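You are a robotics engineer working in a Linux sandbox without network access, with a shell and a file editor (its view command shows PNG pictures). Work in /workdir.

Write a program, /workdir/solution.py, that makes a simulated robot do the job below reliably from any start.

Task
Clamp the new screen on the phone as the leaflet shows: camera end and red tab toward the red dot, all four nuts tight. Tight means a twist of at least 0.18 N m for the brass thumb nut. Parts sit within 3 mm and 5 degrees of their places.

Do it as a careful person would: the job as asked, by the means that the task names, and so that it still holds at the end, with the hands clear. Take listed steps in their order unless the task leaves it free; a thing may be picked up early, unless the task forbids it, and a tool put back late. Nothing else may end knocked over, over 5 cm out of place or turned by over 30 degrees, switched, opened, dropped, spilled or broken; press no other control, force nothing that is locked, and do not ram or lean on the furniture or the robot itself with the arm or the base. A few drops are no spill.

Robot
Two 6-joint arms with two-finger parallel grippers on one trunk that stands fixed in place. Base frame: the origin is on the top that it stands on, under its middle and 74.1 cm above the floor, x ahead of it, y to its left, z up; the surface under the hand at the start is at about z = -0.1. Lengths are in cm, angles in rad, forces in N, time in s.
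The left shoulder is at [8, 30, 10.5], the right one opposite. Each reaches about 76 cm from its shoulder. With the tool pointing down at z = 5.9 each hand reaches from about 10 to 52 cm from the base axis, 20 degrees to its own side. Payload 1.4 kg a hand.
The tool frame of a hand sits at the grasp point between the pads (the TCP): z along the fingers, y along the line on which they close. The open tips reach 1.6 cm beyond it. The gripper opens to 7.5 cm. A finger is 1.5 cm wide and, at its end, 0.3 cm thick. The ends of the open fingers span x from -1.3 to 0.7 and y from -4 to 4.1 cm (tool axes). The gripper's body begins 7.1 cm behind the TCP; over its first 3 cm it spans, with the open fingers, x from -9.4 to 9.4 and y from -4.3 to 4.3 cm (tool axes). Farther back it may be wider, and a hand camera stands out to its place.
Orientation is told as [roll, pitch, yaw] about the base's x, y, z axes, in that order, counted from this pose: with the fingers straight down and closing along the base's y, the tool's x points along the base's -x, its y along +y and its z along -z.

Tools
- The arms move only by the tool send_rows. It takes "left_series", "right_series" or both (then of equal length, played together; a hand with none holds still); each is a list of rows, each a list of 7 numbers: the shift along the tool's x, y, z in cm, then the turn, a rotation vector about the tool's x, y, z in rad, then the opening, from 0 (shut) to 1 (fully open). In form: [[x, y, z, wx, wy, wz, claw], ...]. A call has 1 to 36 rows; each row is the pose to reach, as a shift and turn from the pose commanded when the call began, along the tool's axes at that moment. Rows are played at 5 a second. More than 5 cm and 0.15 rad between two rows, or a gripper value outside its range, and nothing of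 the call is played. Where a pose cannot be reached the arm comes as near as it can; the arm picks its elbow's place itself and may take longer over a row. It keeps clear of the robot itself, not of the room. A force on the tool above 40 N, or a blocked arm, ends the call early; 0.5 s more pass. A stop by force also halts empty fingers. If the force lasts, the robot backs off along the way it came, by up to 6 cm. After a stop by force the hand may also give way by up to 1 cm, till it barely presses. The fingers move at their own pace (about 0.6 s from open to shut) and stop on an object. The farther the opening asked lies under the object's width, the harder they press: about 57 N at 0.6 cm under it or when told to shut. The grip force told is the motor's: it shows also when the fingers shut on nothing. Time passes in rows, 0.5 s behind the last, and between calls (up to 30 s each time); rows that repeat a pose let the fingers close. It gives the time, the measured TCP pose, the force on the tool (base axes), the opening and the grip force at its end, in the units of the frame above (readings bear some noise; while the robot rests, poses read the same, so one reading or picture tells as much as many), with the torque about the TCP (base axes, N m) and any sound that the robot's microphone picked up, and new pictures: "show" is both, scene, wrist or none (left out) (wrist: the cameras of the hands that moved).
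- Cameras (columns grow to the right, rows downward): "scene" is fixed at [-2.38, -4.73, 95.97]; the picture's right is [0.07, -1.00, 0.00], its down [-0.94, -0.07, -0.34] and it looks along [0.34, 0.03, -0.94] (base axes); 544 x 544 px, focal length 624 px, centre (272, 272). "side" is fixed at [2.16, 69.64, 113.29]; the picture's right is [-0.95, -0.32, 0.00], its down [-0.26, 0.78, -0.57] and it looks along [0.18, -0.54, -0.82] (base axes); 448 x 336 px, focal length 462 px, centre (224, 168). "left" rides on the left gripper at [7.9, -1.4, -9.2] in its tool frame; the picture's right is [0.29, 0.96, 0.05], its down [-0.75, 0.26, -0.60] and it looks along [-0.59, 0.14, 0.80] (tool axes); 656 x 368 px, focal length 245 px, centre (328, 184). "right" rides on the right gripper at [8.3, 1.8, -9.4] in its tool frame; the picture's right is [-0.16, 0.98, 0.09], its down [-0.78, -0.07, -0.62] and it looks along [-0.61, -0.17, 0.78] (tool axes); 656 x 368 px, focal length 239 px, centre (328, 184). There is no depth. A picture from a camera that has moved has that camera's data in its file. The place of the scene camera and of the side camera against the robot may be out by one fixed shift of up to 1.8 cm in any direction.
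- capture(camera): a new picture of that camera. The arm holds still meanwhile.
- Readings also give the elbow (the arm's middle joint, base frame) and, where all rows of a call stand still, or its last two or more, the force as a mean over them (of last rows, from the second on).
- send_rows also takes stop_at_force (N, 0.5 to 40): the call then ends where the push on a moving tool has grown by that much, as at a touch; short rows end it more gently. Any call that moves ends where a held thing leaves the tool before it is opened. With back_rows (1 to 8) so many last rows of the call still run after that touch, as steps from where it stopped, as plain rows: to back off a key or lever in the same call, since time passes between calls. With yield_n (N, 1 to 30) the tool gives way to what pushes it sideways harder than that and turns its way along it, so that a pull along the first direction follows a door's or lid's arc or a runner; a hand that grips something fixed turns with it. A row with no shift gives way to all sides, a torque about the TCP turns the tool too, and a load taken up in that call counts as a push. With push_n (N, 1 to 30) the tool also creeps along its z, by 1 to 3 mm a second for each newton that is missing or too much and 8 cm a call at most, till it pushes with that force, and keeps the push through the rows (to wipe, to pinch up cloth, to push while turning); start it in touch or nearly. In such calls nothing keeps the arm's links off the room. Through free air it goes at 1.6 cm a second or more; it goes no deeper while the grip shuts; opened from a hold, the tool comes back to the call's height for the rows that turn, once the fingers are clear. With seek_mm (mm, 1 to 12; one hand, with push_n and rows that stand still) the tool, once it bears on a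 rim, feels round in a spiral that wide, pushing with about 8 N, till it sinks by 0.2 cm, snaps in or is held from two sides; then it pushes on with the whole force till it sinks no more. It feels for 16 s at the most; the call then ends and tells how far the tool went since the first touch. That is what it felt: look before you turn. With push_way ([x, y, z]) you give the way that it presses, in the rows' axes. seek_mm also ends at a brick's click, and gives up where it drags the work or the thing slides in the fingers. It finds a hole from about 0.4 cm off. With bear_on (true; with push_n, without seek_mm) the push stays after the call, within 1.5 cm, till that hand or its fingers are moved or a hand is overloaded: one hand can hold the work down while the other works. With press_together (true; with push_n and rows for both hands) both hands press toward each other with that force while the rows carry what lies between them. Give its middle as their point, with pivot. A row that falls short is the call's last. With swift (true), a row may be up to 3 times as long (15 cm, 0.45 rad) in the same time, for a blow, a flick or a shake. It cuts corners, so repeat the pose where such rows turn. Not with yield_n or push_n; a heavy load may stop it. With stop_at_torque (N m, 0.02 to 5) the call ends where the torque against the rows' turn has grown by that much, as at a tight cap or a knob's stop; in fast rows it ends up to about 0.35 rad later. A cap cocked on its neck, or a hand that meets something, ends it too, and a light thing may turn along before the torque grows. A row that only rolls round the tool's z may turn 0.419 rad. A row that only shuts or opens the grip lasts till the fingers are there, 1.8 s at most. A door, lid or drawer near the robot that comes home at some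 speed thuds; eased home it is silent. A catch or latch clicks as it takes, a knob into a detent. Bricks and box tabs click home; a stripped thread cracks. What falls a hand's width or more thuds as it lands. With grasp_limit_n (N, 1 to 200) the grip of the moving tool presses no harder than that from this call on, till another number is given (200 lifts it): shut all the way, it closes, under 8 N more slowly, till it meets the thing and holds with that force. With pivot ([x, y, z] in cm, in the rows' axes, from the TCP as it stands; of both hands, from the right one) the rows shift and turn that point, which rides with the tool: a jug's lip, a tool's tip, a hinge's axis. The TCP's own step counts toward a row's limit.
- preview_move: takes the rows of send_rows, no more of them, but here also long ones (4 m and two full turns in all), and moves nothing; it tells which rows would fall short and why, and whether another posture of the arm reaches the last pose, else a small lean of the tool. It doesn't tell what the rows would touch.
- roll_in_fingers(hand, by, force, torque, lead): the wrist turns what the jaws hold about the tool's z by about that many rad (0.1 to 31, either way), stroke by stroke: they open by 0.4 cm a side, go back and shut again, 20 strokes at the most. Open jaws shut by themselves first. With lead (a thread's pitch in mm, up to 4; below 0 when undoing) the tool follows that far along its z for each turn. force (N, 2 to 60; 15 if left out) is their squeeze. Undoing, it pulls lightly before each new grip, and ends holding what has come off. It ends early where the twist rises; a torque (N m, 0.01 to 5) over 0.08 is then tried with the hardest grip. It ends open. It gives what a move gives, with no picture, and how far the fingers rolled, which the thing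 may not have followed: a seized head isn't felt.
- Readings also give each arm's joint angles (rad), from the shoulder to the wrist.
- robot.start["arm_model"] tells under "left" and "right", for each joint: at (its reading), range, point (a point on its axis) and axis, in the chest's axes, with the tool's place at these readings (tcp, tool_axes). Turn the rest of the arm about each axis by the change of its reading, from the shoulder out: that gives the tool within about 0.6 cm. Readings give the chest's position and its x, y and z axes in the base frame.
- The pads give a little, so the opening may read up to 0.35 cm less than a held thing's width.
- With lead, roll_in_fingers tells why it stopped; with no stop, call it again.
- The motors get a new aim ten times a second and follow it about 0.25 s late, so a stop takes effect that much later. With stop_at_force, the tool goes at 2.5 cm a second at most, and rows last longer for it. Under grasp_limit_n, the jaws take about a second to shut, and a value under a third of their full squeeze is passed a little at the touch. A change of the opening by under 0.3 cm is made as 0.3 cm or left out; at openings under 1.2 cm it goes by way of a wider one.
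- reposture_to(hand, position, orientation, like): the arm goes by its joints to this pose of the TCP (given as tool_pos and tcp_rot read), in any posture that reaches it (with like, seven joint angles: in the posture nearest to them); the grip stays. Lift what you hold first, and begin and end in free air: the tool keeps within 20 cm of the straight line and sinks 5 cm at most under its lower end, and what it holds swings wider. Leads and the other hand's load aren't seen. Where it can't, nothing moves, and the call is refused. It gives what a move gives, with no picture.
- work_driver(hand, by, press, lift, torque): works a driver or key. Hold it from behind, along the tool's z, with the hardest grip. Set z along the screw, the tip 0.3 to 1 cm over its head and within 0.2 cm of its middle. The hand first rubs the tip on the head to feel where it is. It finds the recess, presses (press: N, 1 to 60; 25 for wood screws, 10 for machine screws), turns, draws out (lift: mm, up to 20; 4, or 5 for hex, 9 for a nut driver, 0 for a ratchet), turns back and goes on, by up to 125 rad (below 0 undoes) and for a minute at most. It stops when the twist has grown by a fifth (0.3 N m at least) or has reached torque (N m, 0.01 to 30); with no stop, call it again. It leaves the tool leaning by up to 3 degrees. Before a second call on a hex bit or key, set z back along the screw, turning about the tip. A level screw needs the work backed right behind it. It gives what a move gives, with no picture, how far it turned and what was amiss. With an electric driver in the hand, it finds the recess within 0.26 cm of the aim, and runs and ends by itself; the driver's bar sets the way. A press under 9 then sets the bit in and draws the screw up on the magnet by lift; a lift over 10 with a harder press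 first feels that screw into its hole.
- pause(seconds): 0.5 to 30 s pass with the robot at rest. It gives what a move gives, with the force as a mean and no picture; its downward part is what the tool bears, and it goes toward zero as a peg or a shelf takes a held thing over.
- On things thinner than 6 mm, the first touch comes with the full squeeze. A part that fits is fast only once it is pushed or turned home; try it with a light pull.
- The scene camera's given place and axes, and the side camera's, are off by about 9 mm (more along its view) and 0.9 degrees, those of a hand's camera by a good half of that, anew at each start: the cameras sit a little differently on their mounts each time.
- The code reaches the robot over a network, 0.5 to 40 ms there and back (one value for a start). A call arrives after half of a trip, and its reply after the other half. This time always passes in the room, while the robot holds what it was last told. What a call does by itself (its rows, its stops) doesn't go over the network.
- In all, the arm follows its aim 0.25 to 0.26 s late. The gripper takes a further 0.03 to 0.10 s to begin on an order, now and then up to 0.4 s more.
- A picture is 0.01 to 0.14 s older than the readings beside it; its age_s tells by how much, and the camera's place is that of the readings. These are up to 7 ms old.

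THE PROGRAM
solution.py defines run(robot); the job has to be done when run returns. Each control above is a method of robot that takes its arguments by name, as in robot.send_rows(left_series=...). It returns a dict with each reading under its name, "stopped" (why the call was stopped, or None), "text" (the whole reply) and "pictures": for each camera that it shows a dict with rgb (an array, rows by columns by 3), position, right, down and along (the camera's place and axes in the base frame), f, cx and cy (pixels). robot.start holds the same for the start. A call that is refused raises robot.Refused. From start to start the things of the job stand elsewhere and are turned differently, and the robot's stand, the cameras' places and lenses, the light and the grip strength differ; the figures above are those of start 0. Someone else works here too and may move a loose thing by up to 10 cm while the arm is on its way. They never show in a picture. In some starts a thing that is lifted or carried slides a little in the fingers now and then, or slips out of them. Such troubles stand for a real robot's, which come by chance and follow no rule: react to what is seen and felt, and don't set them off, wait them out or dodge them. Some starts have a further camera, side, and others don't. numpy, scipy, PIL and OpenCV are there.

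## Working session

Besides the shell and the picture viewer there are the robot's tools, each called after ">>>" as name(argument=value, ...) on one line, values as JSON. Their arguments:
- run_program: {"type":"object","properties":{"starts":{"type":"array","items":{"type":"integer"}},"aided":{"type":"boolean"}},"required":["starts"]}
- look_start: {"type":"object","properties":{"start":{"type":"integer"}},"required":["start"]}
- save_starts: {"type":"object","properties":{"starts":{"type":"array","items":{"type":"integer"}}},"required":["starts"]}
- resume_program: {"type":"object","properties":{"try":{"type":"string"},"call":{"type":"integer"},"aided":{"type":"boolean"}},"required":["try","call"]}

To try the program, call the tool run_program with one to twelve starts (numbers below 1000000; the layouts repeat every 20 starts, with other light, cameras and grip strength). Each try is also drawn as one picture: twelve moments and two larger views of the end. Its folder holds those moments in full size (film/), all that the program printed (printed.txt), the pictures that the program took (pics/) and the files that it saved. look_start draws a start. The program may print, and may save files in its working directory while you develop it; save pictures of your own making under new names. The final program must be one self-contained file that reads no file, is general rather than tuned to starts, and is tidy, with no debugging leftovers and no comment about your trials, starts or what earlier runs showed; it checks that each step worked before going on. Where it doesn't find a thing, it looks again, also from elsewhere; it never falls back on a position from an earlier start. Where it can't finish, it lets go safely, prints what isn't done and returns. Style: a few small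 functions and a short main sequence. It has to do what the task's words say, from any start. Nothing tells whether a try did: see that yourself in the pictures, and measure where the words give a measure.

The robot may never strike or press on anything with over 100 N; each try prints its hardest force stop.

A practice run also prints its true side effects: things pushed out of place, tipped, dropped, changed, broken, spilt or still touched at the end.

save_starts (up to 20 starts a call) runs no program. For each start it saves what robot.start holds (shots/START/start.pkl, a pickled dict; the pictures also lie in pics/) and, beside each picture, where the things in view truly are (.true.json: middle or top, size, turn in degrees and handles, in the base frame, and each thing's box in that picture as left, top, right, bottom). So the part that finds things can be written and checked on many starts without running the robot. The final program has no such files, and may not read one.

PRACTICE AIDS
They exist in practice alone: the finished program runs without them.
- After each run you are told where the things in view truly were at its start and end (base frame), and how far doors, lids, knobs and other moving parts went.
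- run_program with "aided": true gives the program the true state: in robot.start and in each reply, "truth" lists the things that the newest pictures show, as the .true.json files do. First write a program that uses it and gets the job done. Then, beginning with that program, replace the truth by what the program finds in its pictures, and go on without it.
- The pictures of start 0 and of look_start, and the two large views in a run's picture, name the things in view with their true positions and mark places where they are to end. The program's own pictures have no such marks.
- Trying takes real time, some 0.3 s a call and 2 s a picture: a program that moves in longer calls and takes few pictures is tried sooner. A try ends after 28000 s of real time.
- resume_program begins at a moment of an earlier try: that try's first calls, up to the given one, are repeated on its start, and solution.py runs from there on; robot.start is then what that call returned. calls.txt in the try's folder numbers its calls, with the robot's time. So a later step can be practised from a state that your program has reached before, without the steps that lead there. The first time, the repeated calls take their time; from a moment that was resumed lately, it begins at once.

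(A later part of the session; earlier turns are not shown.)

>>> run_program(starts=[80,64,76,66,88,70,72,77,61,82,83,73], aided=true)

```text
start 80: the program ran to its end; ended at 739 s after 547 calls; force stops 0; side effects: none; picture: runs/031_start80/film.png
truly, at the start (base frame, cm): press base middle [24.8, 5.1, 2.5], turned -131.0 degrees; screenless phone middle [24.7, 23.9, 1.7], turned -179.0 degrees; red-tabbed screen middle [22.8, 32.3, 1.5], turned -166.0 degrees; orange press pad middle [42.3, 21.8, 0.3], turned -59.0 degrees; press plate middle [43.1, 4.3, 1.3], turned -94.0 degrees; white stop sleeve middle [19.5, -18.3, 1.1], turned 99.0 degrees; white stop sleeve middle [36.3, -24.1, 1.1], turned 125.0 degrees; white stop sleeve middle [27.9, -14.1, 1.1], turned -25.0 degrees; white stop sleeve middle [49.7, -13.3, 1.1], turned 177.0 degrees; brass thumb nut middle [36.5, -11.2, 0.5], turned 141.0 degrees; brass thumb nut middle [44.7, -13.9, 0.5], turned 37.0 degrees; brass thumb nut middle [61.8, -15.3, 0.5], turned 41.0 degrees; brass thumb nut middle [44.7, -9.6, 0.5], turned 28.0 degrees; screen press leaflet middle [60.7, 11.3, 12.9], turned -77.0 degrees
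truly, at the end (base frame, cm): press base middle [24.7, 5.1, 2.5], turned -131.0 degrees; screenless phone middle [24.7, 5.1, 2.0], turned -131.0 degrees; red-tabbed screen middle [24.7, 5.1, 2.5], turned -131.0 degrees; orange press pad middle [24.8, 5.1, 3.1], turned -131.0 degrees; press plate middle [24.7, 5.1, 5.0], turned -132.0 degrees; white stop sleeve middle [31.0, 5.9, 2.4], turned -168.0 degrees; white stop sleeve middle [24.8, -1.1, 2.4], turned -94.0 degrees; white stop sleeve middle [18.4, 4.5, 2.4], turned -87.0 degrees; white stop sleeve middle [24.6, 11.4, 2.4], turned 71.0 degrees; brass thumb nut middle [31.0, 5.8, 5.6], turned 91.0 degrees; brass thumb nut middle [24.9, -1.2, 5.6], turned -120.0 degrees; brass thumb nut middle [18.4, 4.5, 5.6], turned -58.0 degrees; brass thumb nut middle [24.6, 11.4, 5.6], turned -53.0 degrees; charge gauge middle [20.6, 48.8, 1.2], turned -78.0 degrees; red fuse middle [19.6, 53.9, 1.2], turned -78.0 degrees; corner guard middle [16.4, 49.5, 0.9], turned -50.0 degrees
Trying again, as the nut lies on another face.
Trying again, as the nut on its rim lies on another face.
Trying again, as the nut does not go in.
The screen is clamped and all four nuts are tight.

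start 64: the program ran to its end; ended at 691 s after 515 calls; force stops 0; side effects: none; picture: runs/031_start64/film.png
truly, at the start (base frame, cm): press base middle [18.8, 11.7, 1.9], turned 155.0 degrees; screenless phone middle [26.7, 25.3, 1.0], turned 172.0 degrees; red-tabbed screen middle [27.3, 34.0, 0.8], turned 164.0 degrees; orange press pad middle [36.6, 28.0, -0.3], turned -92.0 degrees; press plate middle [40.6, 6.9, 0.7], turned -93.0 degrees; white stop sleeve middle [32.8, -0.5, 0.4], turned -89.0 degrees; white stop sleeve middle [15.4, -8.2, 0.4], turned 61.0 degrees; white stop sleeve middle [28.5, -9.2, 0.4], turned -157.0 degrees; white stop sleeve middle [22.3, -10.5, 0.4], turned 89.0 degrees; brass thumb nut middle [30.2, -16.6, -0.2], turned -91.0 degrees; brass thumb nut middle [38.5, -5.9, -0.2], turned 18.0 degrees; brass thumb nut middle [27.2, -4.9, -0.2], turned 44.0 degrees; brass thumb nut middle [33.8, -11.7, -0.2], turned 31.0 degrees; green button middle [35.7, 45.5, -0.3], turned -91.0 degrees; torch block middle [36.4, 50.6, 0.0], turned 144.0 degrees; corner guard middle [24.1, 47.4, 0.2], turned -92.0 degrees
truly, at the end (base frame, cm): press base middle [18.8, 11.7, 1.9], turned 155.0 degrees; screenless phone middle [18.8, 11.7, 1.4], turned 155.0 degrees; red-tabbed screen middle [18.7, 11.7, 1.8], turned 155.0 degrees; orange press pad middle [18.8, 11.8, 2.4], turned -25.0 degrees; press plate middle [18.8, 11.7, 4.4], turned -25.0 degrees; white stop sleeve middle [16.4, 17.5, 1.7], turned 108.0 degrees; white stop sleeve middle [24.8, 13.6, 1.7], turned 152.0 degrees; white stop sleeve middle [12.8, 9.8, 1.7], turned 158.0 degrees; white stop sleeve middle [21.1, 5.8, 1.7], turned 42.0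 degrees; brass thumb nut middle [21.2, 5.8, 5.0], turned -155.0 degrees; brass thumb nut middle [24.8, 13.6, 5.0], turned -5.0 degrees; brass thumb nut middle [16.4, 17.5, 5.0], turned -65.0 degrees; brass thumb nut middle [12.7, 9.8, 5.1], turned -52.0 degrees; corner guard middle [24.1, 47.4, 0.2], turned -92.0 degrees; corner guard middle [22.4, 53.3, 0.2], turned -151.0 degrees; charge gauge middle [27.9, 51.4, 0.5], turned -93.0 degrees
Trying again, as the nut is not where it was.
Trying again, as the nut does not go in.
The screen is clamped and all four nuts are tight.

start 76: the program ran to its end; ended at 677 s after 495 calls; force stops 0; side effects: none; picture: runs/031_start76/film.png
truly, at the start (base frame, cm): press base middle [27.0, 7.2, 2.1], turned -88.0 degrees; screenless phone middle [27.3, 22.1, 1.1], turned -175.0 degrees; red-tabbed screen middle [25.6, 32.6, 0.9], turned -148.0 degrees; orange press pad middle [38.0, 33.7, -0.3], turned -96.0 degrees; press plate middle [41.8, 9.6, 0.8], turned -90.0 degrees; white stop sleeve middle [13.9, 2.3, 0.5], turned 145.0 degrees; white stop sleeve middle [42.0, 23.4, 0.5], turned 2.0 degrees; white stop sleeve middle [27.8, -10.1, 0.5], turned -7.0 degrees; white stop sleeve middle [33.1, -8.4, 0.5], turned 109.0 degrees; brass thumb nut middle [35.7, -12.9, -0.1], turned 146.0 degrees; brass thumb nut middle [12.7, 15.5, -0.1], turned 106.0 degrees; brass thumb nut middle [27.6, -16.5, -0.1], turned -159.0 degrees; brass thumb nut middle [19.0, -20.5, -0.1], turned 87.0 degrees; green button middle [31.0, 47.3, -0.3], turned -44.0 degrees; charge gauge middle [25.3, 47.9, 0.7], turned -85.0 degrees; screen press leaflet middle [60.7, 8.5, 12.3], turned -85.0 degrees
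truly, at the end (base frame, cm): press base middle [27.1, 7.2, 2.1], turned -88.0 degrees; screenless phone middle [27.1, 7.1, 1.6], turned -88.0 degrees; red-tabbed screen middle [27.1, 7.1, 2.0], turned -88.0 degrees; orange press pad middle [27.2, 7.2, 2.7], turned 92.0 degrees; press plate middle [27.1, 7.2, 4.8], turned -88.0 degrees; white stop sleeve middle [22.4, 12.0, 1.9], turned 79.0 degrees; white stop sleeve middle [31.5, 12.2, 1.9], turned 113.0 degrees; white stop sleeve middle [31.8, 2.4, 1.9], turned 84.0 degrees; white stop sleeve middle [22.7, 2.1, 1.9], turned 50.0 degrees; brass thumb nut middle [22.7, 2.1, 5.4], turned 64.0 degrees; brass thumb nut middle [31.5, 12.3, 5.4], turned 1.0 degrees; brass thumb nut middle [22.4, 12.0, 5.4], turned -148.0 degrees; brass thumb nut middle [31.8, 2.4, 5.4], turned 0.0 degrees; charge gauge middle [25.3, 47.9, 0.7], turned -85.0 degrees; torch block middle [28.6, 53.2, 0.1], turned -160.0 degrees; green button middle [31.0, 47.3, -0.3], turned -44.0 degrees
Trying again, as the screen does not lie in its seat.
Trying again, as the sleeve is not where it was.
The screen is clamped and all four nuts are tight.

start 66: the program crashed; ended at 1404 s after 833 calls; force stops 0; side effects: none; picture: runs/031_start66/film.png
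truly, at the start (base frame, cm): press base middle [28.2, 2.4, 2.4], turned -107.0 degrees; screenless phone middle [51.3, 25.6, -0.3], turned -101.0 degrees; red-tabbed screen middle [33.4, 30.3, 1.0], turned 171.0 degrees; orange press pad middle [32.2, 21.3, 1.4], turned 179.0 degrees; press plate middle [44.2, 2.1, 1.1], turned -103.0 degrees; white stop sleeve middle [10.3, -13.0, 0.7], turned 29.0 degrees; white stop sleeve middle [55.3, -25.1, 0.7], turned -69.0 degrees; white stop sleeve middle [23.9, -18.7, 0.7], turned -136.0 degrees; white stop sleeve middle [26.0, -11.7, 0.7], turned -13.0 degrees; brass thumb nut middle [21.1, -16.1, 0.1], turned 178.0 degrees; brass thumb nut middle [11.9, 8.1, 0.1], turned 130.0 degrees; brass thumb nut middle [15.2, -0.6, 0.1], turned 72.0 degrees; brass thumb nut middle [27.5, -23.1, 0.1], turned -47.0 degrees; green button middle [47.2, 39.6, -0.2], turned -80.0 degrees; charge gauge middle [39.3, 44.7, 0.7], turned -103.0 degrees; corner guard middle [29.1, 40.0, 0.4], turned -108.0 degrees
truly, at the end (base frame, cm): press base middle [28.2, 2.4, 2.4], turned -107.0 degrees; screenless phone middle [28.2, 2.4, 1.9], turned -107.0 degrees; red-tabbed screen middle [28.2, 2.4, 2.4], turned -107.0 degrees; orange press pad middle [28.1, 2.4, 3.0], turned 73.0 degrees; press plate middle [44.2, 2.1, 1.1], turned -103.0 degrees; white stop sleeve middle [25.1, 8.9, 2.2], turned -55.0 degrees; white stop sleeve middle [25.0, 8.9, 5.0], turned -128.0 degrees; white stop sleeve middle [22.0, -1.2, 2.2], turned 29.0 degrees; white stop sleeve middle [31.3, -4.1, 2.2], turned -66.0 degrees; brass thumb nut middle [21.1, -16.1, 0.1], turned 178.0 degrees; brass thumb nut middle [11.9, 8.1, 0.1], turned 130.0 degrees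; brass thumb nut middle [15.2, -0.6, 0.1], turned 72.0 degrees; brass thumb nut middle [27.5, -23.1, 0.1], turned -47.0 degrees; corner guard middle [29.1, 40.0, 0.4], turned -108.0 degrees; charge gauge middle [39.3, 44.7, 0.7], turned -103.0 degrees; red fuse middle [40.6, 50.1, 0.7], turned -103.0 degrees
Trying again, as the sleeve is not where it was.
Trying again, as the sleeve does not lie in its seat.
Trying again, as the sleeve is not where it was.
Trying again, as the sleeve does not lie in its seat.
Trying again, as the sleeve is not where it was.
Trying again, as the lying sleeve is not where it was.
Trying again, as the lying sleeve is not where it was.
Trying again, as the lying sleeve is not where it was.
Trying again, as no sleeve is to be seen.
Trying again, as the lying sleeve is not where it was.
Trying again, as the lying sleeve is not where it was.
Trying again, as the lying sleeve is not where it was.
Traceback (most recent call last):
  File "solution.py", line 1366, in run
    persist(room, *steps[0][1:])
    ~~~~~~~^^^^^^^^^^^^^^^^^^^^^
  File "solution.py", line 1349, in persist
    if step(room, *arguments):
       ~~~~^^^^^^^^^^^^^^^^^^
  File "solution.py", line 1235, in bring
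    kind, pose = find(room, kind)
                 ~~~~^^^^^^^^^^^^
  File "solution.py", line 881, in find
    for count, (photo, *area) in enumerate(views(room)):
                                 ~~~~~~~~~^^^^^^^^^^^^^
  File "solution.py", line 874, in views
    travel(room, arm, tool)
    ~~~~~~^^^^^^^^^^^^^^^^^
  File "solution.py", line 838, in travel
    park(room, room.other[arm])
    ~~~~^^^^^^^^^^^^^^^^^^^^^^^
  File "solution.py", line 860, in park
    travel(room, arm, arm.berth)
    ~~~~~~^^^^^^^^^^^^^^^^^^^^^^
  File "solution.py", line 854, in travel
    arm.move(first, *detour, last, goal)
    ~~~~~~~~^^^^^^^^^^^^^^^^^^^^^^^^^^^^
  File "solution.py", line 607, in move
    self.send(aims + aims[-1:])
    ~~~~~~~~~^^^^^^^^^^^^^^^^^^
  File "solution.py", line 571, in send
    trace_move(self)  #DEV
    ~~~~~~~~~~^^^^^^
  File "solution.py", line 1383, in trace_move
    if TR['t'] > TR.get('cap', 2600): raise SystemError('dev time cap')
                                      ^^^^^^^^^^^^^^^^^^^^^^^^^^^^^^^^^
SystemError: dev time cap

start 88: the program crashed; ended at 1404 s after 742 calls; force stops 0; side effects: none; picture: runs/031_start88/film.png
truly, at the start (base frame, cm): press base middle [30.7, -4.3, 2.6], turned 94.0 degrees; screenless phone middle [27.1, 13.4, 1.6], turned -179.0 degrees; red-tabbed screen middle [28.3, 23.0, 1.4], turned -164.0 degrees; orange press pad middle [42.7, 19.4, 0.3], turned -85.0 degrees; press plate middle [43.7, 3.0, 1.3], turned -85.0 degrees; white stop sleeve middle [30.7, -28.7, 1.0], turned -103.0 degrees; white stop sleeve middle [10.6, 1.1, 1.0], turned -141.0 degrees; white stop sleeve middle [18.6, -13.8, 1.0], turned 56.0 degrees; white stop sleeve middle [29.9, -18.9, 1.0], turned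 -158.0 degrees; brass thumb nut middle [48.2, -25.2, 0.4], turned -89.0 degrees; brass thumb nut middle [33.0, -39.1, 0.4], turned 7.0 degrees; brass thumb nut middle [31.8, -23.1, 0.4], turned -96.0 degrees; green button middle [37.2, 33.7, 0.3], turned -33.0 degrees; torch block middle [37.7, 39.2, 0.6], turned -152.0 degrees; charge gauge middle [26.2, 37.7, 1.2], turned -84.0 degrees; lamp lens middle [43.6, 44.8, 0.3], turned -86.0 degrees
truly, at the end (base frame, cm): press base middle [30.7, -4.4, 2.6], turned 94.0 degrees; screenless phone middle [30.7, -4.4, 2.0], turned 94.0 degrees; red-tabbed screen middle [30.7, -4.4, 2.5], turned 94.0 degrees; orange press pad middle [30.6, -4.3, 3.1], turned -86.0 degrees; press plate middle [30.6, -4.5, 5.1], turned -86.0 degrees; white stop sleeve middle [34.8, 0.6, 2.4], turned -146.0 degrees; white stop sleeve middle [35.4, -8.9, 2.4], turned -86.0 degrees; white stop sleeve middle [26.6, -9.4, 2.4], turned -55.0 degrees; white stop sleeve middle [26.0, 0.1, 2.4], turned -45.0 degrees; brass thumb nut middle [26.6, -9.5, 5.7], turned -117.0 degrees; brass thumb nut middle [13.0, -37.0, 0.4], turned 31.0 degrees; brass thumb nut middle [34.7, 0.7, 5.7], turned -49.0 degrees; brass thumb nut middle [25.9, 0.1, 5.7], turned -174.0 degrees; red fuse middle [25.7, 43.1, 1.1], turned -84.0 degrees; charge gauge middle [26.2, 37.7, 1.2], turned -84.0 degrees; torch block middle [37.7, 39.2, 0.6], turned -152.0 degrees
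reach).
Trying again, as the right arm was stopped (out of reach).
Trying again, as the right arm was stopped (out of reach).
Trying again, as the right arm was stopped (out of reach).
Trying again, as the right arm was stopped (out of reach).
Trying again, as the right arm was stopped (out of reach).
Trying again, as the right arm was stopped (out of reach).
Trying again, as the right arm was stopped (out of reach).
Trying again, as the right arm was stopped (out of reach).
Trying again, as the right arm was stopped (out of reach).
Trying again, as no nut is to be seen.
Trying again, as the right arm was stopped (out of reach).
Trying again, as the right arm was stopped (out of reach).
Trying again, as the right arm was stopped (out of reach).
Trying again, as the right arm was stopped (out of reach).
Trying again, as the right arm was stopped (out of reach).
Trying again, as the right arm was stopped (out of reach).
Traceback (most recent call last):
  File "solution.py", line 1366, in run
    persist(room, *steps[0][1:])
    ~~~~~~~^^^^^^^^^^^^^^^^^^^^^
  File "solution.py", line 1349, in persist
    if step(room, *arguments):
       ~~~~^^^^^^^^^^^^^^^^^^
  File "solution.py", line 1235, in bring
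    kind, pose = find(room, kind)
                 ~~~~^^^^^^^^^^^^
  File "solution.py", line 881, in find
    for count, (photo, *area) in enumerate(views(room)):
                                 ~~~~~~~~~^^^^^^^^^^^^^
  File "solution.py", line 874, in views
    travel(room, arm, tool)
    ~~~~~~^^^^^^^^^^^^^^^^^
  File "solution.py", line 838, in travel
    park(room, room.other[arm])
    ~~~~^^^^^^^^^^^^^^^^^^^^^^^
  File "solution.py", line 860, in park
    travel(room, arm, arm.berth)
    ~~~~~~^^^^^^^^^^^^^^^^^^^^^^
  File "solution.py", line 854, in travel
    arm.move(first, *detour, last, goal)
    ~~~~~~~~^^^^^^^^^^^^^^^^^^^^^^^^^^^^
  File "solution.py", line 607, in move
    self.send(aims + aims[-1:])
    ~~~~~~~~~^^^^^^^^^^^^^^^^^^
  File "solution.py", line 571, in send
    trace_move(self)  #DEV
    ~~~~~~~~~~^^^^^^
  File "solution.py", line 1383, in trace_move
    if TR['t'] > TR.get('cap', 2600): raise SystemError('dev time cap')
                                      ^^^^^^^^^^^^^^^^^^^^^^^^^^^^^^^^^
SystemError: dev time cap

start 70: the program ran to its end; ended at 741 s after 481 calls; force stops 0; side effects: none; picture: runs/031_start70/film.png
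truly, at the start (base frame, cm): press base middle [25.0, -4.6, 3.0], turned -104.0 degrees; screenless phone middle [29.4, 11.2, 1.8], turned 164.0 degrees; red-tabbed screen middle [29.9, 21.7, 1.6], turned 171.0 degrees; orange press pad middle [40.4, 14.9, 0.5], turned -98.0 degrees; press plate middle [39.2, -11.8, 1.7], turned -104.0 degrees; white stop sleeve middle [15.4, -32.7, 1.3], turned 5.0 degrees; white stop sleeve middle [36.9, -33.6, 1.3], turned 31.0 degrees; white stop sleeve middle [28.2, -24.9, 1.3], turned 56.0 degrees; white stop sleeve middle [13.7, -0.3, 1.3], turned -3.0 degrees; brass thumb nut middle [2.9, -15.9, 0.7], turned -145.0 degrees; brass thumb nut middle [7.2, -9.1, 0.7], turned -58.0 degrees; brass thumb nut middle [18.7, -36.6, 0.7], turned 7.0 degrees; brass thumb nut middle [38.1, 2.4, 0.7], turned 4.0 degrees; charge gauge middle [35.1, 36.7, 1.4], turned -102.0 degrees; green button middle [48.7, 34.6, 0.4], turned -73.0 degrees; red fuse middle [36.2, 42.1, 1.4], turned -102.0 degrees
truly, at the end (base frame, cm): press base middle [25.0, -4.6, 3.0], turned -104.0 degrees; screenless phone middle [25.1, -4.6, 2.5], turned -104.0 degrees; red-tabbed screen middle [30.4, 22.0, 1.6], turned 169.0 degrees; orange press pad middle [40.4, 14.9, 0.5], turned -98.0 degrees; press plate middle [39.2, -11.8, 1.7], turned -104.0 degrees; white stop sleeve middle [15.4, -32.7, 1.3], turned 5.0 degrees; white stop sleeve middle [36.9, -33.6, 1.3], turned 31.0 degrees; white stop sleeve middle [28.2, -24.9, 1.3], turned 56.0 degrees; white stop sleeve middle [13.7, -0.3, 1.3], turned -3.0 degrees; brass thumb nut middle [2.9, -15.9, 0.7], turned -145.0 degrees; brass thumb nut middle [7.2, -9.1, 0.7], turned -58.0 degrees; brass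 thumb nut middle [18.7, -36.6, 0.7], turned 7.0 degrees; brass thumb nut middle [38.1, 2.4, 0.7], turned 4.0 degrees; corner guard middle [27.9, 42.4, 1.0], turned -63.0 degrees; corner guard middle [32.1, 43.8, 1.0], turned -85.0 degrees; red fuse middle [36.2, 42.1, 1.4], turned -102.0 degrees
Trying again, as the screen is not where it was.
Trying again, as the screen is not held well.
Trying again, as the screen is not held well.
Trying again, as the screen is not held well.
Trying again, as the screen is not held well.
Trying again, as the screen is not held well.
Trying again, as the screen is not held well.
Trying again, as the screen is not held well.
Trying again, as the screen is not held well.
Trying again, as no screen is to be seen.
Trying again, as the screen is not held well.
Trying again, as the screen is not held well.
Trying again, as the screen is not held well.
Giving up, as the screen is not held well. Not done: placing the screen, placing the pad, placing the sleeves, placing the plate, placing the nuts.

start 72: the program ran to its end; ended at 789 s after 587 calls; force stops 0; side effects: none; picture: runs/031_start72/film.png
truly, at the start (base frame, cm): press base middle [22.1, -10.2, 2.6], turned -75.0 degrees; screenless phone middle [28.7, 21.4, 1.6], turned 170.0 degrees; red-tabbed screen middle [28.7, 30.8, 1.3], turned 173.0 degrees; orange press pad middle [45.2, 26.5, 0.2], turned -110.0 degrees; press plate middle [43.0, 4.3, 1.3], turned -90.0 degrees; white stop sleeve middle [8.9, -17.1, 1.0], turned -138.0 degrees; white stop sleeve middle [31.4, -6.5, 1.0], turned -106.0 degrees; white stop sleeve middle [30.8, 13.0, 1.0], turned 153.0 degrees; white stop sleeve middle [36.2, 14.5, 1.0], turned -35.0 degrees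; brass thumb nut middle [13.0, -23.3, 0.4], turned -21.0 degrees; brass thumb nut middle [45.1, -30.0, 0.4], turned -138.0 degrees; brass thumb nut middle [17.4, -27.8, 0.4], turned 125.0 degrees; brass thumb nut middle [33.0, -23.8, 0.4], turned -43.0 degrees; green button middle [37.1, 41.1, 0.2], turned -102.0 degrees; charge gauge middle [29.7, 45.9, 1.1], turned -89.0 degrees; torch block middle [40.2, 51.0, 0.5], turned -137.0 degrees
truly, at the end (base frame, cm): press base middle [22.1, -10.3, 2.6], turned -75.0 degrees; red-tabbed screen middle [22.1, -10.3, 2.5], turned -75.0 degrees; orange press pad middle [22.0, -10.1, 3.2], turned 105.0 degrees; press plate middle [22.1, -10.4, 5.3], turned -75.0 degrees; white stop sleeve middle [27.9, -13.9, 2.4], turned 135.0 degrees; white stop sleeve middle [19.0, -16.2, 2.4], turned 173.0 degrees; white stop sleeve middle [25.2, -4.2, 2.4], turned 10.0 degrees; brass thumb nut middle [27.9, -13.9, 5.8], turned -106.0 degrees; brass thumb nut middle [19.0, -16.3, 5.8], turned 145.0 degrees; brass thumb nut middle [16.4, -6.6, 5.8], turned 104.0 degrees; brass thumb nut middle [25.2, -4.2, 5.8], turned -135.0 degrees; corner guard middle [17.0, 49.3, 0.7], turned -34.0 degrees; corner guard middle [20.4, 42.1, 0.7], turned -128.0 degrees; corner guard middle [25.4, 52.7, 0.7], turned -55.0 degrees; charge gauge middle [29.7, 45.9, 1.1], turned -89.0 degrees; red fuse middle [29.6, 51.5, 1.1], turned -89.0 degrees
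Trying again, as the sleeve is not where it was.
Trying again, as the nut does not go in.
Trying again, as the right arm was stopped (out of reach).
Trying again, as the right arm was stopped (out of reach).
Trying again, as the right arm was stopped (out of reach).
The screen is clamped and all four nuts are tight.

start 77: the program ran to its end; ended at 544 s after 440 calls; force stops 0; side effects: none; picture: runs/031_start77/film.png
truly, at the start (base frame, cm): press base middle [17.2, -2.1, 2.1], turned 14.0 degrees; screenless phone middle [27.9, 13.2, 1.0], turned 179.0 degrees; red-tabbed screen middle [26.5, 23.5, 0.7], turned -176.0 degrees; orange press pad middle [40.7, 17.3, -0.4], turned -80.0 degrees; press plate middle [39.8, -1.1, 0.8], turned -52.0 degrees; white stop sleeve middle [13.7, -21.7, 0.5], turned 74.0 degrees; white stop sleeve middle [35.4, -15.7, 0.5], turned -49.0 degrees; white stop sleeve middle [25.7, -33.5, 0.5], turned -175.0 degrees; white stop sleeve middle [18.8, -19.0, 0.5], turned 19.0 degrees; brass thumb nut middle [25.7, -24.2, -0.2], turned 142.0 degrees; brass thumb nut middle [32.0, -20.3, -0.2], turned 110.0 degrees; brass thumb nut middle [47.3, -28.9, -0.2], turned -77.0 degrees; brass thumb nut middle [41.7, -24.2, -0.2], turned -100.0 degrees; green button middle [35.1, 33.6, -0.4], turned -43.0 degrees; charge gauge middle [25.5, 39.4, 0.5], turned -83.0 degrees; torch block middle [32.0, 48.5, -0.1], turned 161.0 degrees
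truly, at the end (base frame, cm): press base middle [17.2, -2.1, 2.1], turned 14.0 degrees; screenless phone middle [17.2, -2.0, 1.5], turned 14.0 degrees; red-tabbed screen middle [17.2, -2.0, 2.0], turned 14.0 degrees; orange press pad middle [17.1, -2.0, 2.7], turned 13.0 degrees; press plate middle [17.2, -2.1, 4.9], turned 14.0 degrees; white stop sleeve middle [23.4, -5.5, 1.9], turned 39.0 degrees; white stop sleeve middle [13.3, -8.0, 1.9], turned -79.0 degrees; white stop sleeve middle [21.1, 3.7, 1.9], turned 174.0 degrees; white stop sleeve middle [11.1, 1.3, 1.9], turned 119.0 degrees; brass thumb nut middle [13.3, -7.9, 5.4], turned 67.0 degrees; brass thumb nut middle [23.4, -5.5, 5.4], turned 18.0 degrees; brass thumb nut middle [21.1, 3.8, 5.4], turned -113.0 degrees; brass thumb nut middle [11.1, 1.3, 5.4], turned -77.0 degrees; charging board middle [24.1, 50.8, 1.0], turned -83.0 degrees; red fuse middle [24.8, 44.8, 0.5], turned -83.0 degrees; corner guard middle [13.1, 40.6, 0.1], turned -111.0 degrees
Trying again, as the right arm was stopped (out of reach).
Trying again, as the nut is not where it was.
Trying again, as the nut is not where it was.
The screen is clamped and all four nuts are tight.

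start 61: the program ran to its end; ended at 956 s after 617 calls; force stops 1, the hardest at 40 N; side effects: none; picture: runs/031_start61/film.png
truly, at the start (base frame, cm): press base middle [31.4, 12.2, 2.4], turned -77.0 degrees; screenless phone middle [27.2, 28.8, 1.3], turned -167.0 degrees; red-tabbed screen middle [22.9, 37.0, 1.1], turned 167.0 degrees; orange press pad middle [43.4, 33.6, -0.1], turned -95.0 degrees; press plate middle [45.6, 16.2, 1.1], turned 103.0 degrees; white stop sleeve middle [24.4, -7.0, 0.8], turned -97.0 degrees; white stop sleeve middle [14.6, -1.1, 0.8], turned -116.0 degrees; white stop sleeve middle [30.9, -11.8, 0.8], turned -110.0 degrees; white stop sleeve middle [21.2, 0.8, 0.8], turned -34.0 degrees; brass thumb nut middle [13.3, -22.8, 0.1], turned -146.0 degrees; brass thumb nut middle [15.3, 8.8, 0.1], turned -155.0 degrees; brass thumb nut middle [26.6, -19.6, 0.1], turned -22.0 degrees; brass thumb nut middle [41.3, -6.4, 0.1], turned -29.0 degrees; screen press leaflet middle [62.7, 17.6, 12.1], turned -79.0 degrees; green button middle [28.9, 49.4, -0.1], turned -113.0 degrees; charge gauge middle [23.1, 53.3, 0.8], turned -79.0 degrees
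truly, at the end (base frame, cm): press base middle [31.4, 12.2, 2.4], turned -77.0 degrees; screenless phone middle [31.3, 12.2, 1.9], turned -77.0 degrees; red-tabbed screen middle [31.4, 12.2, 2.3], turned -78.0 degrees; orange press pad middle [31.4, 12.3, 3.0], turned 102.0 degrees; press plate middle [42.5, 45.1, 1.1], turned -7.0 degrees; white stop sleeve middle [27.9, 6.2, 2.2], turned 4.0 degrees; white stop sleeve middle [34.8, 18.2, 2.2], turned -151.0 degrees; white stop sleeve middle [37.1, 8.3, 2.2], turned 148.0 degrees; white stop sleeve middle [25.6, 16.2, 2.2], turned -102.0 degrees; brass thumb nut middle [13.3, -22.8, 0.1], turned -146.0 degrees; brass thumb nut middle [15.3, 8.8, 0.1], turned -155.0 degrees; brass thumb nut middle [26.6, -19.6, 0.1], turned -22.0 degrees; brass thumb nut middle [41.3, -6.4, 0.1], turned -29.0 degrees; charge gauge middle [23.1, 53.3, 0.8], turned -79.0 degrees; corner guard middle [17.5, 55.9, 0.4], turned -36.0 degrees; red fuse middle [22.1, 58.5, 0.8], turned -79.0 degrees
Trying again, as the right arm was stopped (stopped in row 4 (right hand): the force on the tool passed its limit at 40 N (the readings are from after the stop); the commanded pose is now the measured one).
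Trying again, as the sleeve is not where it was.
Trying again, as the lying sleeve is not where it was.
Trying again, as the lying sleeve is not where it was.
Trying again, as the lying sleeve is not where it was.
Trying again, as the lying sleeve is not where it was.
Trying again, as no sleeve is to be seen.
Trying again, as the sleeve is not where it was.
Trying again, as the lying sleeve is not where it was.
Trying again, as neither arm can get at the lying sleeve.
Trying again, as neither arm can get at the lying sleeve.
Trying again, as neither arm can get at the lying sleeve.
Giving up, as neither arm can get at the lying sleeve. Not done: placing the sleeves, placing the plate, placing the nuts.

start 82: the program crashed; ended at 1401 s after 821 calls; force stops 0; side effects: none; picture: runs/031_start82/film.png
truly, at the start (base frame, cm): press base middle [22.5, 12.9, 2.3], turned 6.0 degrees; screenless phone middle [33.2, 26.7, 1.0], turned 163.0 degrees; red-tabbed screen middle [32.8, 39.0, 0.8], turned -178.0 degrees; orange press pad middle [46.8, 29.2, -0.3], turned -94.0 degrees; press plate middle [43.4, 7.3, 0.9], turned -92.0 degrees; white stop sleeve middle [30.8, -0.5, 0.6], turned 125.0 degrees; white stop sleeve middle [26.7, -15.9, 0.6], turned -115.0 degrees; white stop sleeve middle [39.1, -21.2, 0.6], turned -179.0 degrees; white stop sleeve middle [22.3, -3.2, 0.6], turned -42.0 degrees; brass thumb nut middle [15.8, -20.6, -0.1], turned 10.0 degrees; brass thumb nut middle [38.2, -9.8, -0.1], turned 55.0 degrees; brass thumb nut middle [45.8, -8.6, -0.1], turned 93.0 degrees; brass thumb nut middle [52.0, -15.0, -0.1], turned 40.0 degrees; corner guard middle [30.7, 51.7, 0.2], turned -89.0 degrees; charge gauge middle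 [36.3, 54.1, 0.5], turned -95.0 degrees; torch block middle [40.4, 55.8, -0.1], turned -162.0 degrees
truly, at the end (base frame, cm): press base middle [22.5, 12.9, 2.3], turned 6.0 degrees; screenless phone middle [22.5, 13.0, 1.7], turned 6.0 degrees; red-tabbed screen middle [22.6, 12.9, 2.2], turned 5.0 degrees; orange press pad middle [22.5, 13.0, 2.9], turned 6.0 degrees; press plate middle [43.4, 7.3, 0.9], turned -92.0 degrees; white stop sleeve middle [27.5, 18.4, 2.1], turned -129.0 degrees; white stop sleeve middle [28.5, 8.5, 2.1], turned -17.0 degrees; white stop sleeve middle [16.7, 17.3, 2.1], turned -8.0 degrees; white stop sleeve middle [17.6, 7.5, 2.1], turned 68.0 degrees; brass thumb nut middle [15.8, -20.6, -0.1], turned 10.0 degrees; brass thumb nut middle [38.2, -9.8, -0.1], turned 55.0 degrees; brass thumb nut middle [45.8, -8.6, -0.1], turned 93.0 degrees; brass thumb nut middle [52.0, -15.0, -0.1], turned 40.0 degrees; corner guard middle [30.7, 51.7, 0.2], turned -89.0 degrees; charge gauge middle [36.3, 54.1, 0.5], turned -95.0 degrees; corner guard middle [29.1, 58.2, 0.2], turned -130.0 degrees
Trying again, as the sleeve does not lie in its seat.
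Trying again, as the sleeve is not where it was.
Trying again, as the lying sleeve is not where it was.
Trying again, as the lying sleeve is not where it was.
Trying again, as the lying sleeve is not where it was.
Trying again, as the lying sleeve is not where it was.
Trying again, as the lying sleeve is not where it was.
Trying again, as no sleeve is to be seen.
Trying again, as the lying sleeve is not where it was.
Trying again, as the lying sleeve is not where it was.
Trying again, as the sleeve is not where it was.
Trying again, as the lying sleeve is not where it was.
Trying again, as the lying sleeve is not where it was.
Trying again, as the sleeve is not where it was.
Traceback (most recent call last):
  File "solution.py", line 1366, in run
    persist(room, *steps[0][1:])
    ~~~~~~~^^^^^^^^^^^^^^^^^^^^^
  File "solution.py", line 1349, in persist
    if step(room, *arguments):
       ~~~~^^^^^^^^^^^^^^^^^^
  File "solution.py", line 1235, in bring
    kind, pose = find(room, kind)
                 ~~~~^^^^^^^^^^^^
  File "solution.py", line 881, in find
    for count, (photo, *area) in enumerate(views(room)):
                                 ~~~~~~~~~^^^^^^^^^^^^^
  File "solution.py", line 874, in views
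    travel(room, arm, tool)
    ~~~~~~^^^^^^^^^^^^^^^^^
  File "solution.py", line 854, in travel
    arm.move(first, *detour, last, goal)
    ~~~~~~~~^^^^^^^^^^^^^^^^^^^^^^^^^^^^
  File "solution.py", line 607, in move
    self.send(aims + aims[-1:])
    ~~~~~~~~~^^^^^^^^^^^^^^^^^^
  File "solution.py", line 571, in send
    trace_move(self)  #DEV
    ~~~~~~~~~~^^^^^^
  File "solution.py", line 1383, in trace_move
    if TR['t'] > TR.get('cap', 2600): raise SystemError('dev time cap')
                                      ^^^^^^^^^^^^^^^^^^^^^^^^^^^^^^^^^
SystemError: dev time cap

start 83: the program ran to its end; ended at 681 s after 393 calls; force stops 0; side effects: none; picture: runs/031_start83/film.png
truly, at the start (base frame, cm): press base middle [26.0, 5.3, 2.8], turned 3.0 degrees; screenless phone middle [31.1, 18.4, 1.6], turned 167.0 degrees; red-tabbed screen middle [31.8, 27.7, 1.4], turned 178.0 degrees; orange press pad middle [41.6, 29.5, 0.3], turned -89.0 degrees; press plate middle [44.8, 3.3, 1.4], turned -88.0 degrees; white stop sleeve middle [44.4, -7.7, 1.1], turned 171.0 degrees; white stop sleeve middle [42.9, 14.9, 1.1], turned 130.0 degrees; white stop sleeve middle [25.5, -16.9, 1.1], turned -153.0 degrees; white stop sleeve middle [39.0, -23.2, 1.1], turned -105.0 degrees; brass thumb nut middle [12.0, -17.7, 0.4], turned 29.0 degrees; brass thumb nut middle [20.2, 16.1, 0.4], turned 121.0 degrees; brass thumb nut middle [32.7, -7.5, 0.4], turned 79.0 degrees; brass thumb nut middle [26.5, -6.4, 0.4], turned -107.0 degrees; green button middle [37.0, 45.4, 0.2], turned -40.0 degrees; torch block middle [44.3, 45.2, 0.5], turned 149.0 degrees; charge gauge middle [32.1, 45.9, 1.1], turned -91.0 degrees
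truly, at the end (base frame, cm): press base middle [26.0, 5.3, 2.8], turned 3.0 degrees; screenless phone middle [30.4, 15.6, 0.9], turned 179.0 degrees; red-tabbed screen middle [31.8, 27.7, 1.4], turned 178.0 degrees; orange press pad middle [41.6, 29.5, 0.3], turned -89.0 degrees; press plate middle [44.8, 3.3, 1.4], turned -88.0 degrees; white stop sleeve middle [44.4, -7.7, 1.1], turned 171.0 degrees; white stop sleeve middle [42.9, 14.9, 1.1], turned 130.0 degrees; white stop sleeve middle [25.5, -16.9, 1.1], turned -153.0 degrees; white stop sleeve middle [39.0, -23.2, 1.1], turned -105.0 degrees; brass thumb nut middle [12.0, -17.7, 0.4], turned 29.0 degrees; brass thumb nut middle [20.2, 16.1, 0.4], turned 121.0 degrees; brass thumb nut middle [32.7, -7.5, 0.4], turned 79.0 degrees; brass thumb nut middle [26.5, -6.4, 0.4], turned -107.0 degrees; corner guard middle [26.7, 49.2, 0.7], turned -60.0 degrees; corner guard middle [21.4, 56.2, 0.7], turned -77.0 degrees; corner guard middle [27.4, 43.6, 0.7], turned -47.0 degrees
Trying again, as the left arm was stopped (stopped in row 7 (left hand): the held thing left the tool; the commanded pose is now the measured one).
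Trying again, as the phone is not held well.
Trying again, as the phone is not held well.
Trying again, as the phone is not held well.
Trying again, as the phone is not held well.
Trying again, as the phone is not held well.
Trying again, as the phone is not held well.
Trying again, as the phone is not held well.
Trying again, as no phone is to be seen.
Trying again, as the phone is not held well.
Trying again, as the phone is not held well.
Trying again, as the phone is not held well.
Trying again, as the phone is not held well.
Giving up, as the phone is not held well. Not done: placing the phone, placing the screen, placing the pad, placing the sleeves, placing the plate, placing the nuts.

start 73: the program ran to its end; ended at 800 s after 654 calls; force stops 0; side effects: none; picture: runs/031_start73/film.png
truly, at the start (base frame, cm): press base middle [19.8, -4.0, 2.0], turned -174.0 degrees; screenless phone middle [19.0, 22.7, 1.1], turned -162.0 degrees; red-tabbed screen middle [20.9, 31.5, 0.9], turned -173.0 degrees; orange press pad middle [31.1, 26.5, -0.3], turned -91.0 degrees; press plate middle [37.2, 9.6, 0.8], turned -87.0 degrees; white stop sleeve middle [33.8, -22.6, 0.5], turned 49.0 degrees; white stop sleeve middle [40.2, -16.7, 0.5], turned 117.0 degrees; white stop sleeve middle [20.5, -26.1, 0.5], turned -65.0 degrees; white stop sleeve middle [40.0, -10.9, 0.5], turned -45.0 degrees; brass thumb nut middle [11.5, -19.3, -0.1], turned 36.0 degrees; brass thumb nut middle [24.1, -20.3, -0.1], turned -178.0 degrees; brass thumb nut middle [32.9, -12.3, -0.1], turned -55.0 degrees; brass thumb nut middle [16.6, -25.5, -0.1], turned 170.0 degrees; screen press leaflet middle [54.8, 5.4, 11.8], turned -86.0 degrees; corner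 guard middle [14.6, 46.3, 0.2], turned -125.0 degrees; lamp lens middle [39.7, 61.5, -0.2], turned -85.0 degrees
truly, at the end (base frame, cm): press base middle [19.8, -4.0, 2.0], turned -174.0 degrees; screenless phone middle [19.7, -4.0, 1.5], turned -174.0 degrees; red-tabbed screen middle [19.8, -4.0, 1.9], turned -174.0 degrees; orange press pad middle [19.7, -3.9, 2.5], turned 6.0 degrees; press plate middle [19.8, -4.1, 4.5], turned 6.0 degrees; white stop sleeve middle [24.9, -7.7, 1.8], turned -15.0 degrees; white stop sleeve middle [14.6, -0.2, 1.8], turned -179.0 degrees; white stop sleeve middle [24.0, 0.9, 1.8], turned 116.0 degrees; white stop sleeve middle [15.6, -8.8, 1.8], turned -132.0 degrees; brass thumb nut middle [24.0, 0.8, 5.1], turned -37.0 degrees; brass thumb nut middle [15.6, -8.8, 5.1], turned 104.0 degrees; brass thumb nut middle [14.6, -0.2, 5.1], turned -113.0 degrees; brass thumb nut middle [24.9, -7.8, 5.1], turned 133.0 degrees; charge gauge middle [20.7, 46.9, 0.7], turned -87.0 degrees; corner guard middle [14.6, 46.3, 0.2], turned -125.0 degrees; green button middle [32.4, 52.8, -0.3], turned -32.0 degrees
Trying again, as the screen does not go in.
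Trying again, as the screen does not go in.
Trying again, as the screen does not go in.
Trying again, as the right arm was stopped (out of reach).
The screen is clamped and all four nuts are tight.
```

```bash
cd /workdir; cat tr.sh; ./tr.sh 031_start83 '=====|PLAN|sweep phone|see |down|held|laid|TROUBLE|scale|survey \[' 230 | head -60
```

```text
#!/bin/sh
# tr.sh RUN PATTERN [width]: grep a trace
grep -hE "$2" /workdir/runs/$1*/trace.txt | sed -E 's/ +/ /g; s/\[ /[/g' | cut -c1-${3:-190}
[0 0s] ===== get_bearings
[5 5s] scale 1.05 [25.75 4.5 1. ]
[20 36s] survey [0.66 5.36 1.24 6.65 8.71 7.87 13.6 2.71 6.28 -6.82 28.36 -20.84] [25.87 5.26 1.27 0.08] 1.068 [-0.32 0.79 1.98] [([26.0, 5.3, 2.8], 3.0, 0)]
[20 36s] ===== bring phone
[21 36s] sweep phone []
[23 43s] sweep phone [(0.96, [31.4, 18.6])]
[23 43s] PLAN phone 5.21 left -0.2 ([31.4, 18.6], 28, 0.2) ([25.9, 5.3], 32, -2.2) (0, 0, 0.6)
[25 48s] see phone 0.99 330 [0.99] [6.95 2.36 8.26 -9.7 -11.41 62.53] [([31.1, 18.4, 1.6], 167.0, 0)]
[27 50s] see phone 0.991 346 [0.99] [-0.05 0.1 -0.16 -4. -1.74 -1.31] [([31.1, 18.4, 1.6], 167.0, 0)]
[28 52s] down [-0.32 0.47 0.83 -3.77 8.28 6.01]
[31 55s] held 0.989 338 [-0.2 0.11 -0.07 -0.85 0.73 1.88] 5.945 [([31.0, 18.4, 3.9], 167.0, 1)]
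[32 58s] mv l [30.16 16.27 10.51] lag [0 0 0 0 0 0] F [0.3, -0.5, 0.4] w 3.57 0.0 [('stopped', 'stopped in row 7 (left hand): the held thing left the tool; the commanded pose is now the measured one'), ('stopped in row 7 (left han
[32 58s] TROUBLE the left arm was stopped (stopped in row 7 (left hand): the held thing left the tool; the commanded pose is now the measured one) 
[38 68s] ===== bring phone
[39 68s] sweep phone [(0.9, [30.3, 16.2])]
[39 68s] PLAN phone 19.813 right -0.2 ([30.3, 16.2], 52, 1.9) ([25.9, 5.3], 40, -1.0) (0, 0, 0.6)
[41 77s] see phone 0.985 372 [0.98] [2.71 0.16 6.24 -292.04 -13.7 111.12] [([30.3, 16.0, 1.0], 175.0, 17)]
[43 79s] see phone 0.985 330 [0.99] [-1.33 -0.43 -0.23 -5.43 7.13 -5.98] [([30.3, 16.0, 1.0], 175.0, 17)]
[46 85s] down [-2.89 19.6 8.68 -80.75 -8.44 -23.55]
[49 88s] held 0.96 326 [0.54 16.88 -18.62 -11.1 3.53 2.76] 2.771 [([30.3, 16.0, 1.0], 175.0, 17)]
[49 88s] TROUBLE the phone is not held well 
[59 99s] laid -0.101
[63 111s] ===== bring phone
[64 111s] sweep phone [(0.95, [30.3, 16.2])]
[65 111s] PLAN phone 19.388 left 0 ([30.3, 16.2], 28, 0.5) ([19.0, -9.0], 41, 0.7) None
[67 118s] see phone 0.99 339 [0.99] [1.47 -2.16 2.23 -303.3 -8.7 2.34] [([30.5, 16.2, 1.0], 179.0, 17)]
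[69 120s] see phone 0.991 302 [0.99] [0.86 0.7 0.4 0.94 7.31 -4.63] [([30.5, 16.2, 1.0], 179.0, 17)]
[72 126s] down [-6.76 -19.09 11.41 48.84 -25.87 -11.7 ]
[75 130s] held 0.983 267 [-2.17 24.69 -25.4 7.1 15.2 5.71] 2.312 [([30.5, 16.2, 1.0], 179.0, 17)]
[75 130s] TROUBLE the phone is not held well 
[84 139s] laid -0.332
[87 146s] ===== bring phone
[88 146s] sweep phone [(0.95, [30.3, 16.2])]
[88 146s] PLAN phone 21.01 right -0.2 ([30.3, 16.2], 52, 2.1) ([25.9, 5.3], 40, -1.0) (0, 0, 0.6)
[91 158s] see phone 0.97 371 [0.97] [-0.56 -2.99 6.71 -297.63 3.77 0.08] [([30.5, 16.2, 1.0], 179.0, 17)]
[93 161s] see phone 0.983 371 [0.98] [0.78 2.48 -0.94 7.78 3.86 -4.58] [([30.5, 16.1, 1.0], 179.0, 16)]
[96 166s] down [-0.96 3.99 18.72 -4.67 6.2 4.17]
[99 169s] held 0.986 332 [-1.09 7.19 -19.79 -8.4 5.43 3.71] 3.127 [([30.5, 16.1, 1.0], 179.0, 16)]
[99 169s] TROUBLE the phone is not held well 
[108 179s] laid -1.097
[112 192s] ===== bring phone
[113 192s] sweep phone [(0.86, [30.3, 16.2])]
[114 192s] PLAN phone 21.388 left 0 ([30.3, 16.2], 28, 0.5) ([19.0, -9.0], 41, 0.7) None
[116 199s] see phone 0.99 334 [0.99] [1.82 0.3 1.96 -293.97 -8.04 -1.44] [([30.5, 16.1, 1.0], 179.0, 16)]
[118 201s] see phone 0.99 306 [0.99] [0.35 -0.78 -0.03 -2.34 6.73 -0.34] [([30.5, 16.1, 1.0], 179.0, 16)]
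[121 207s] down [-7.72 -19.93 11.37 57.03 -24.19 -15. ]
[124 210s] held 0.984 269 [-2.35 25.33 -25.19 5.66 10.78 5.98] 2.275 [([30.5, 16.1, 1.0], 179.0, 16)]
[124 210s] TROUBLE the phone is not held well 
[133 220s] laid -0.24
[136 227s] ===== bring phone
[137 227s] sweep phone [(0.87, [30.3, 16.2])]
[138 227s] PLAN phone 22.527 left 0.4 ([30.3, 16.2], 28, 0.4) ([10.0, -9.0], 39, -0.7) None
[140 236s] see phone 0.989 318 [0.99] [1.29 0.51 2.68 -281.31 -18.84 90.39] [([30.5, 16.1, 1.0], 179.0, 16)]
[142 238s] see phone 0.992 334 [0.99] [-0.36 0.88 -0.17 7.47 12.7 1.21] [([30.5, 16.1, 1.0], 179.0, 16)]
[145 244s] down [0.55 -19.52 10.19 63.41 -0.15 -24.03]
[148 247s] held 0.989 290 [-2.14 22.5 -26.09 -6.43 3.51 0.48] 2.387 [([30.5, 16.2, 1.0], 179.0, 16)]
[148 247s] TROUBLE the phone is not held well 
[155 255s] laid -0.034
[158 262s] ===== bring phone
[159 262s] sweep phone [(0.87, [30.3, 16.2])]
```

```bash
cd /workdir && ./tr.sh 031_start70 '=====|PLAN|sweep screen|see |down|held|laid|TROUBLE|scale|survey \[' 230 | head -50
```

```text
[0 0s] ===== get_bearings
[5 6s] scale 1.058 [22.25 -5.5 1. ]
[20 36s] survey [-11.16 35.85 19.8 -14.93 40.2 35.44 -10. 0.24 3.65 51.84 -32.81 -9.5 ] [25.54 -3.57 1.67 -1.81] 1.057 [3.29 2.2 0.61] [([25.0, -4.6, 3.0], -104.0, 0)]
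[20 36s] ===== bring phone
[21 36s] sweep screen [(0.8, [30.6, 22.9])]
[21 36s] PLAN phone 4.697 right 0.2 ([30.4, 12.3], 49, -1.4) ([25.5, -3.6], 33, 0.4) (0, 0, 0.6)
[24 49s] see phone 0.99 336 [0.99] [17.7 13.31 12.36 -9.43 1.89 71.37] [([29.4, 11.2, 1.8], 164.0, 0)]
[26 51s] see phone 0.993 374 [0.99] [0.52 0.36 -0.4 2.23 3.1 1.04] [([29.4, 11.2, 1.8], 164.0, 0)]
[29 54s] down [-0.96 1.39 -0.71 -5.61 -3.71 4.77]
[32 57s] held 0.993 354 [-0.29 -0.01 -0.1 -0.45 -1.21 1.51] 5.865 [([29.3, 10.9, 4.6], 165.0, 0)]
[34 61s] held 0.993 354 [-0.01 0.01 -0.01 -0.7 -0.18 -0.01] 5.865 [([26.5, -3.7, 5.4], -104.0, 1)]
[36 63s] held 0.979 352 [-0.03 0.01 -0.05 0.95 -0.33 -0.12] 5.863 [([25.2, -4.6, 4.1], -104.0, 0)]
[51 77s] ===== bring screen
[52 77s] sweep screen [(0.77, [30.6, 22.9])]
[54 82s] PLAN screen 6.942 left 0 ([30.6, 22.9], 26, 0.1) ([16.0, 12.0], 21, 1.9) None
[56 86s] see screen 0.665 80 [0.66] [3.61 12.84 -4.66 7.48 -5.8 11.17] [([29.9, 21.7, 1.6], 171.0, 0)]
[58 88s] see screen 0.42 77 [0.42] [8.23 3.45 15.8 84.07 -52.72 23.94] [([29.9, 21.7, 1.6], 171.0, 0)]
[58 88s] TROUBLE the screen is not where it was 
[59 92s] ===== bring screen
[60 92s] sweep screen [(0.79, [30.6, 22.9])]
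[61 92s] PLAN screen 8.942 left 0 ([30.6, 22.9], 26, 0.1) ([16.0, 12.0], 21, 1.9) None
[63 97s] see screen 0.519 78 [0.52] [7.51 15.57 10.3 161.15 -88.54 39.13] [([29.9, 21.7, 1.6], 171.0, 0)]
[65 99s] see screen 0.516 85 [0.52] [-0.47 -1.74 2.2 -156.87 36.98 -13.08] [([29.9, 21.7, 1.6], 171.0, 0)]
[66 101s] down [-0.25 0.32 -0.13 -9.85 -8.15 -4.66]
[69 105s] held 0.515 59 [-2.6 4.24 -26.12 -0.54 -4.55 3.65] 1.997 [([29.9, 21.7, 1.6], 171.0, 0)]
[69 105s] TROUBLE the screen is not held well 
[77 114s] laid -1.068
[80 120s] ===== bring screen
[81 120s] sweep screen [(0.78, [30.6, 22.9])]
[82 120s] PLAN screen 10.514 left 0 ([30.6, 22.9], 26, 0.1) ([16.0, 15.0], 18, 1.3) None
[84 126s] see screen 0.496 78 [0.5] [6.96 15.72 10.38 164.48 -100.39 38.6 ] [([29.9, 21.7, 1.6], 171.0, 0)]
[86 128s] see screen 0.52 88 [0.52] [-2.67 -1.34 1.76 -145.94 27.35 -34.09] [([29.9, 21.7, 1.6], 171.0, 0)]
[87 130s] down [-0.38 0.33 -0.53 -6.14 -3.19 -6.2 ]
[90 134s] held 0.483 61 [-4.02 2.05 -27.23 0.12 -8.12 1.12] 2.584 [([29.9, 21.7, 1.6], 171.0, 0)]
[90 134s] TROUBLE the screen is not held well 
[97 141s] laid -0.907
[100 148s] ===== bring screen
[101 148s] sweep screen [(0.78, [30.6, 22.9])]
[102 148s] PLAN screen 11.276 left -0.4 ([30.6, 22.9], 26, 0.1) ([16.0, 15.0], 18, 1.3) None
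[104 154s] see screen 0.976 119 [0.98] [16.17 17.33 13.29 -3.11 -11.64 10.22] [([29.9, 21.7, 1.6], 171.0, 0)]
[106 156s] see screen 0.957 137 [0.96] [-0.42 0.64 1.1 -3.9 -2.9 -0.36] [([29.9, 21.7, 1.6], 171.0, 0)]
[107 157s] down [0.09 0.33 0.23 -0.27 5.81 1.8 ]
[110 160s] held 0.876 83 [-3.49 -0.02 -27.22 1.69 10.79 0.6 ] 2.915 [([29.9, 21.7, 1.6], 171.0, 0)]
[110 160s] TROUBLE the screen is not held well 
[118 169s] laid -0.967
[121 175s] ===== bring screen
[122 175s] sweep screen [(0.79, [30.6, 22.9])]
[123 175s] sweep screen [(0.79, [30.6, 22.9])]
[125 179s] sweep screen []
[126 179s] sweep screen [(0.79, [30.6, 22.9])]
```

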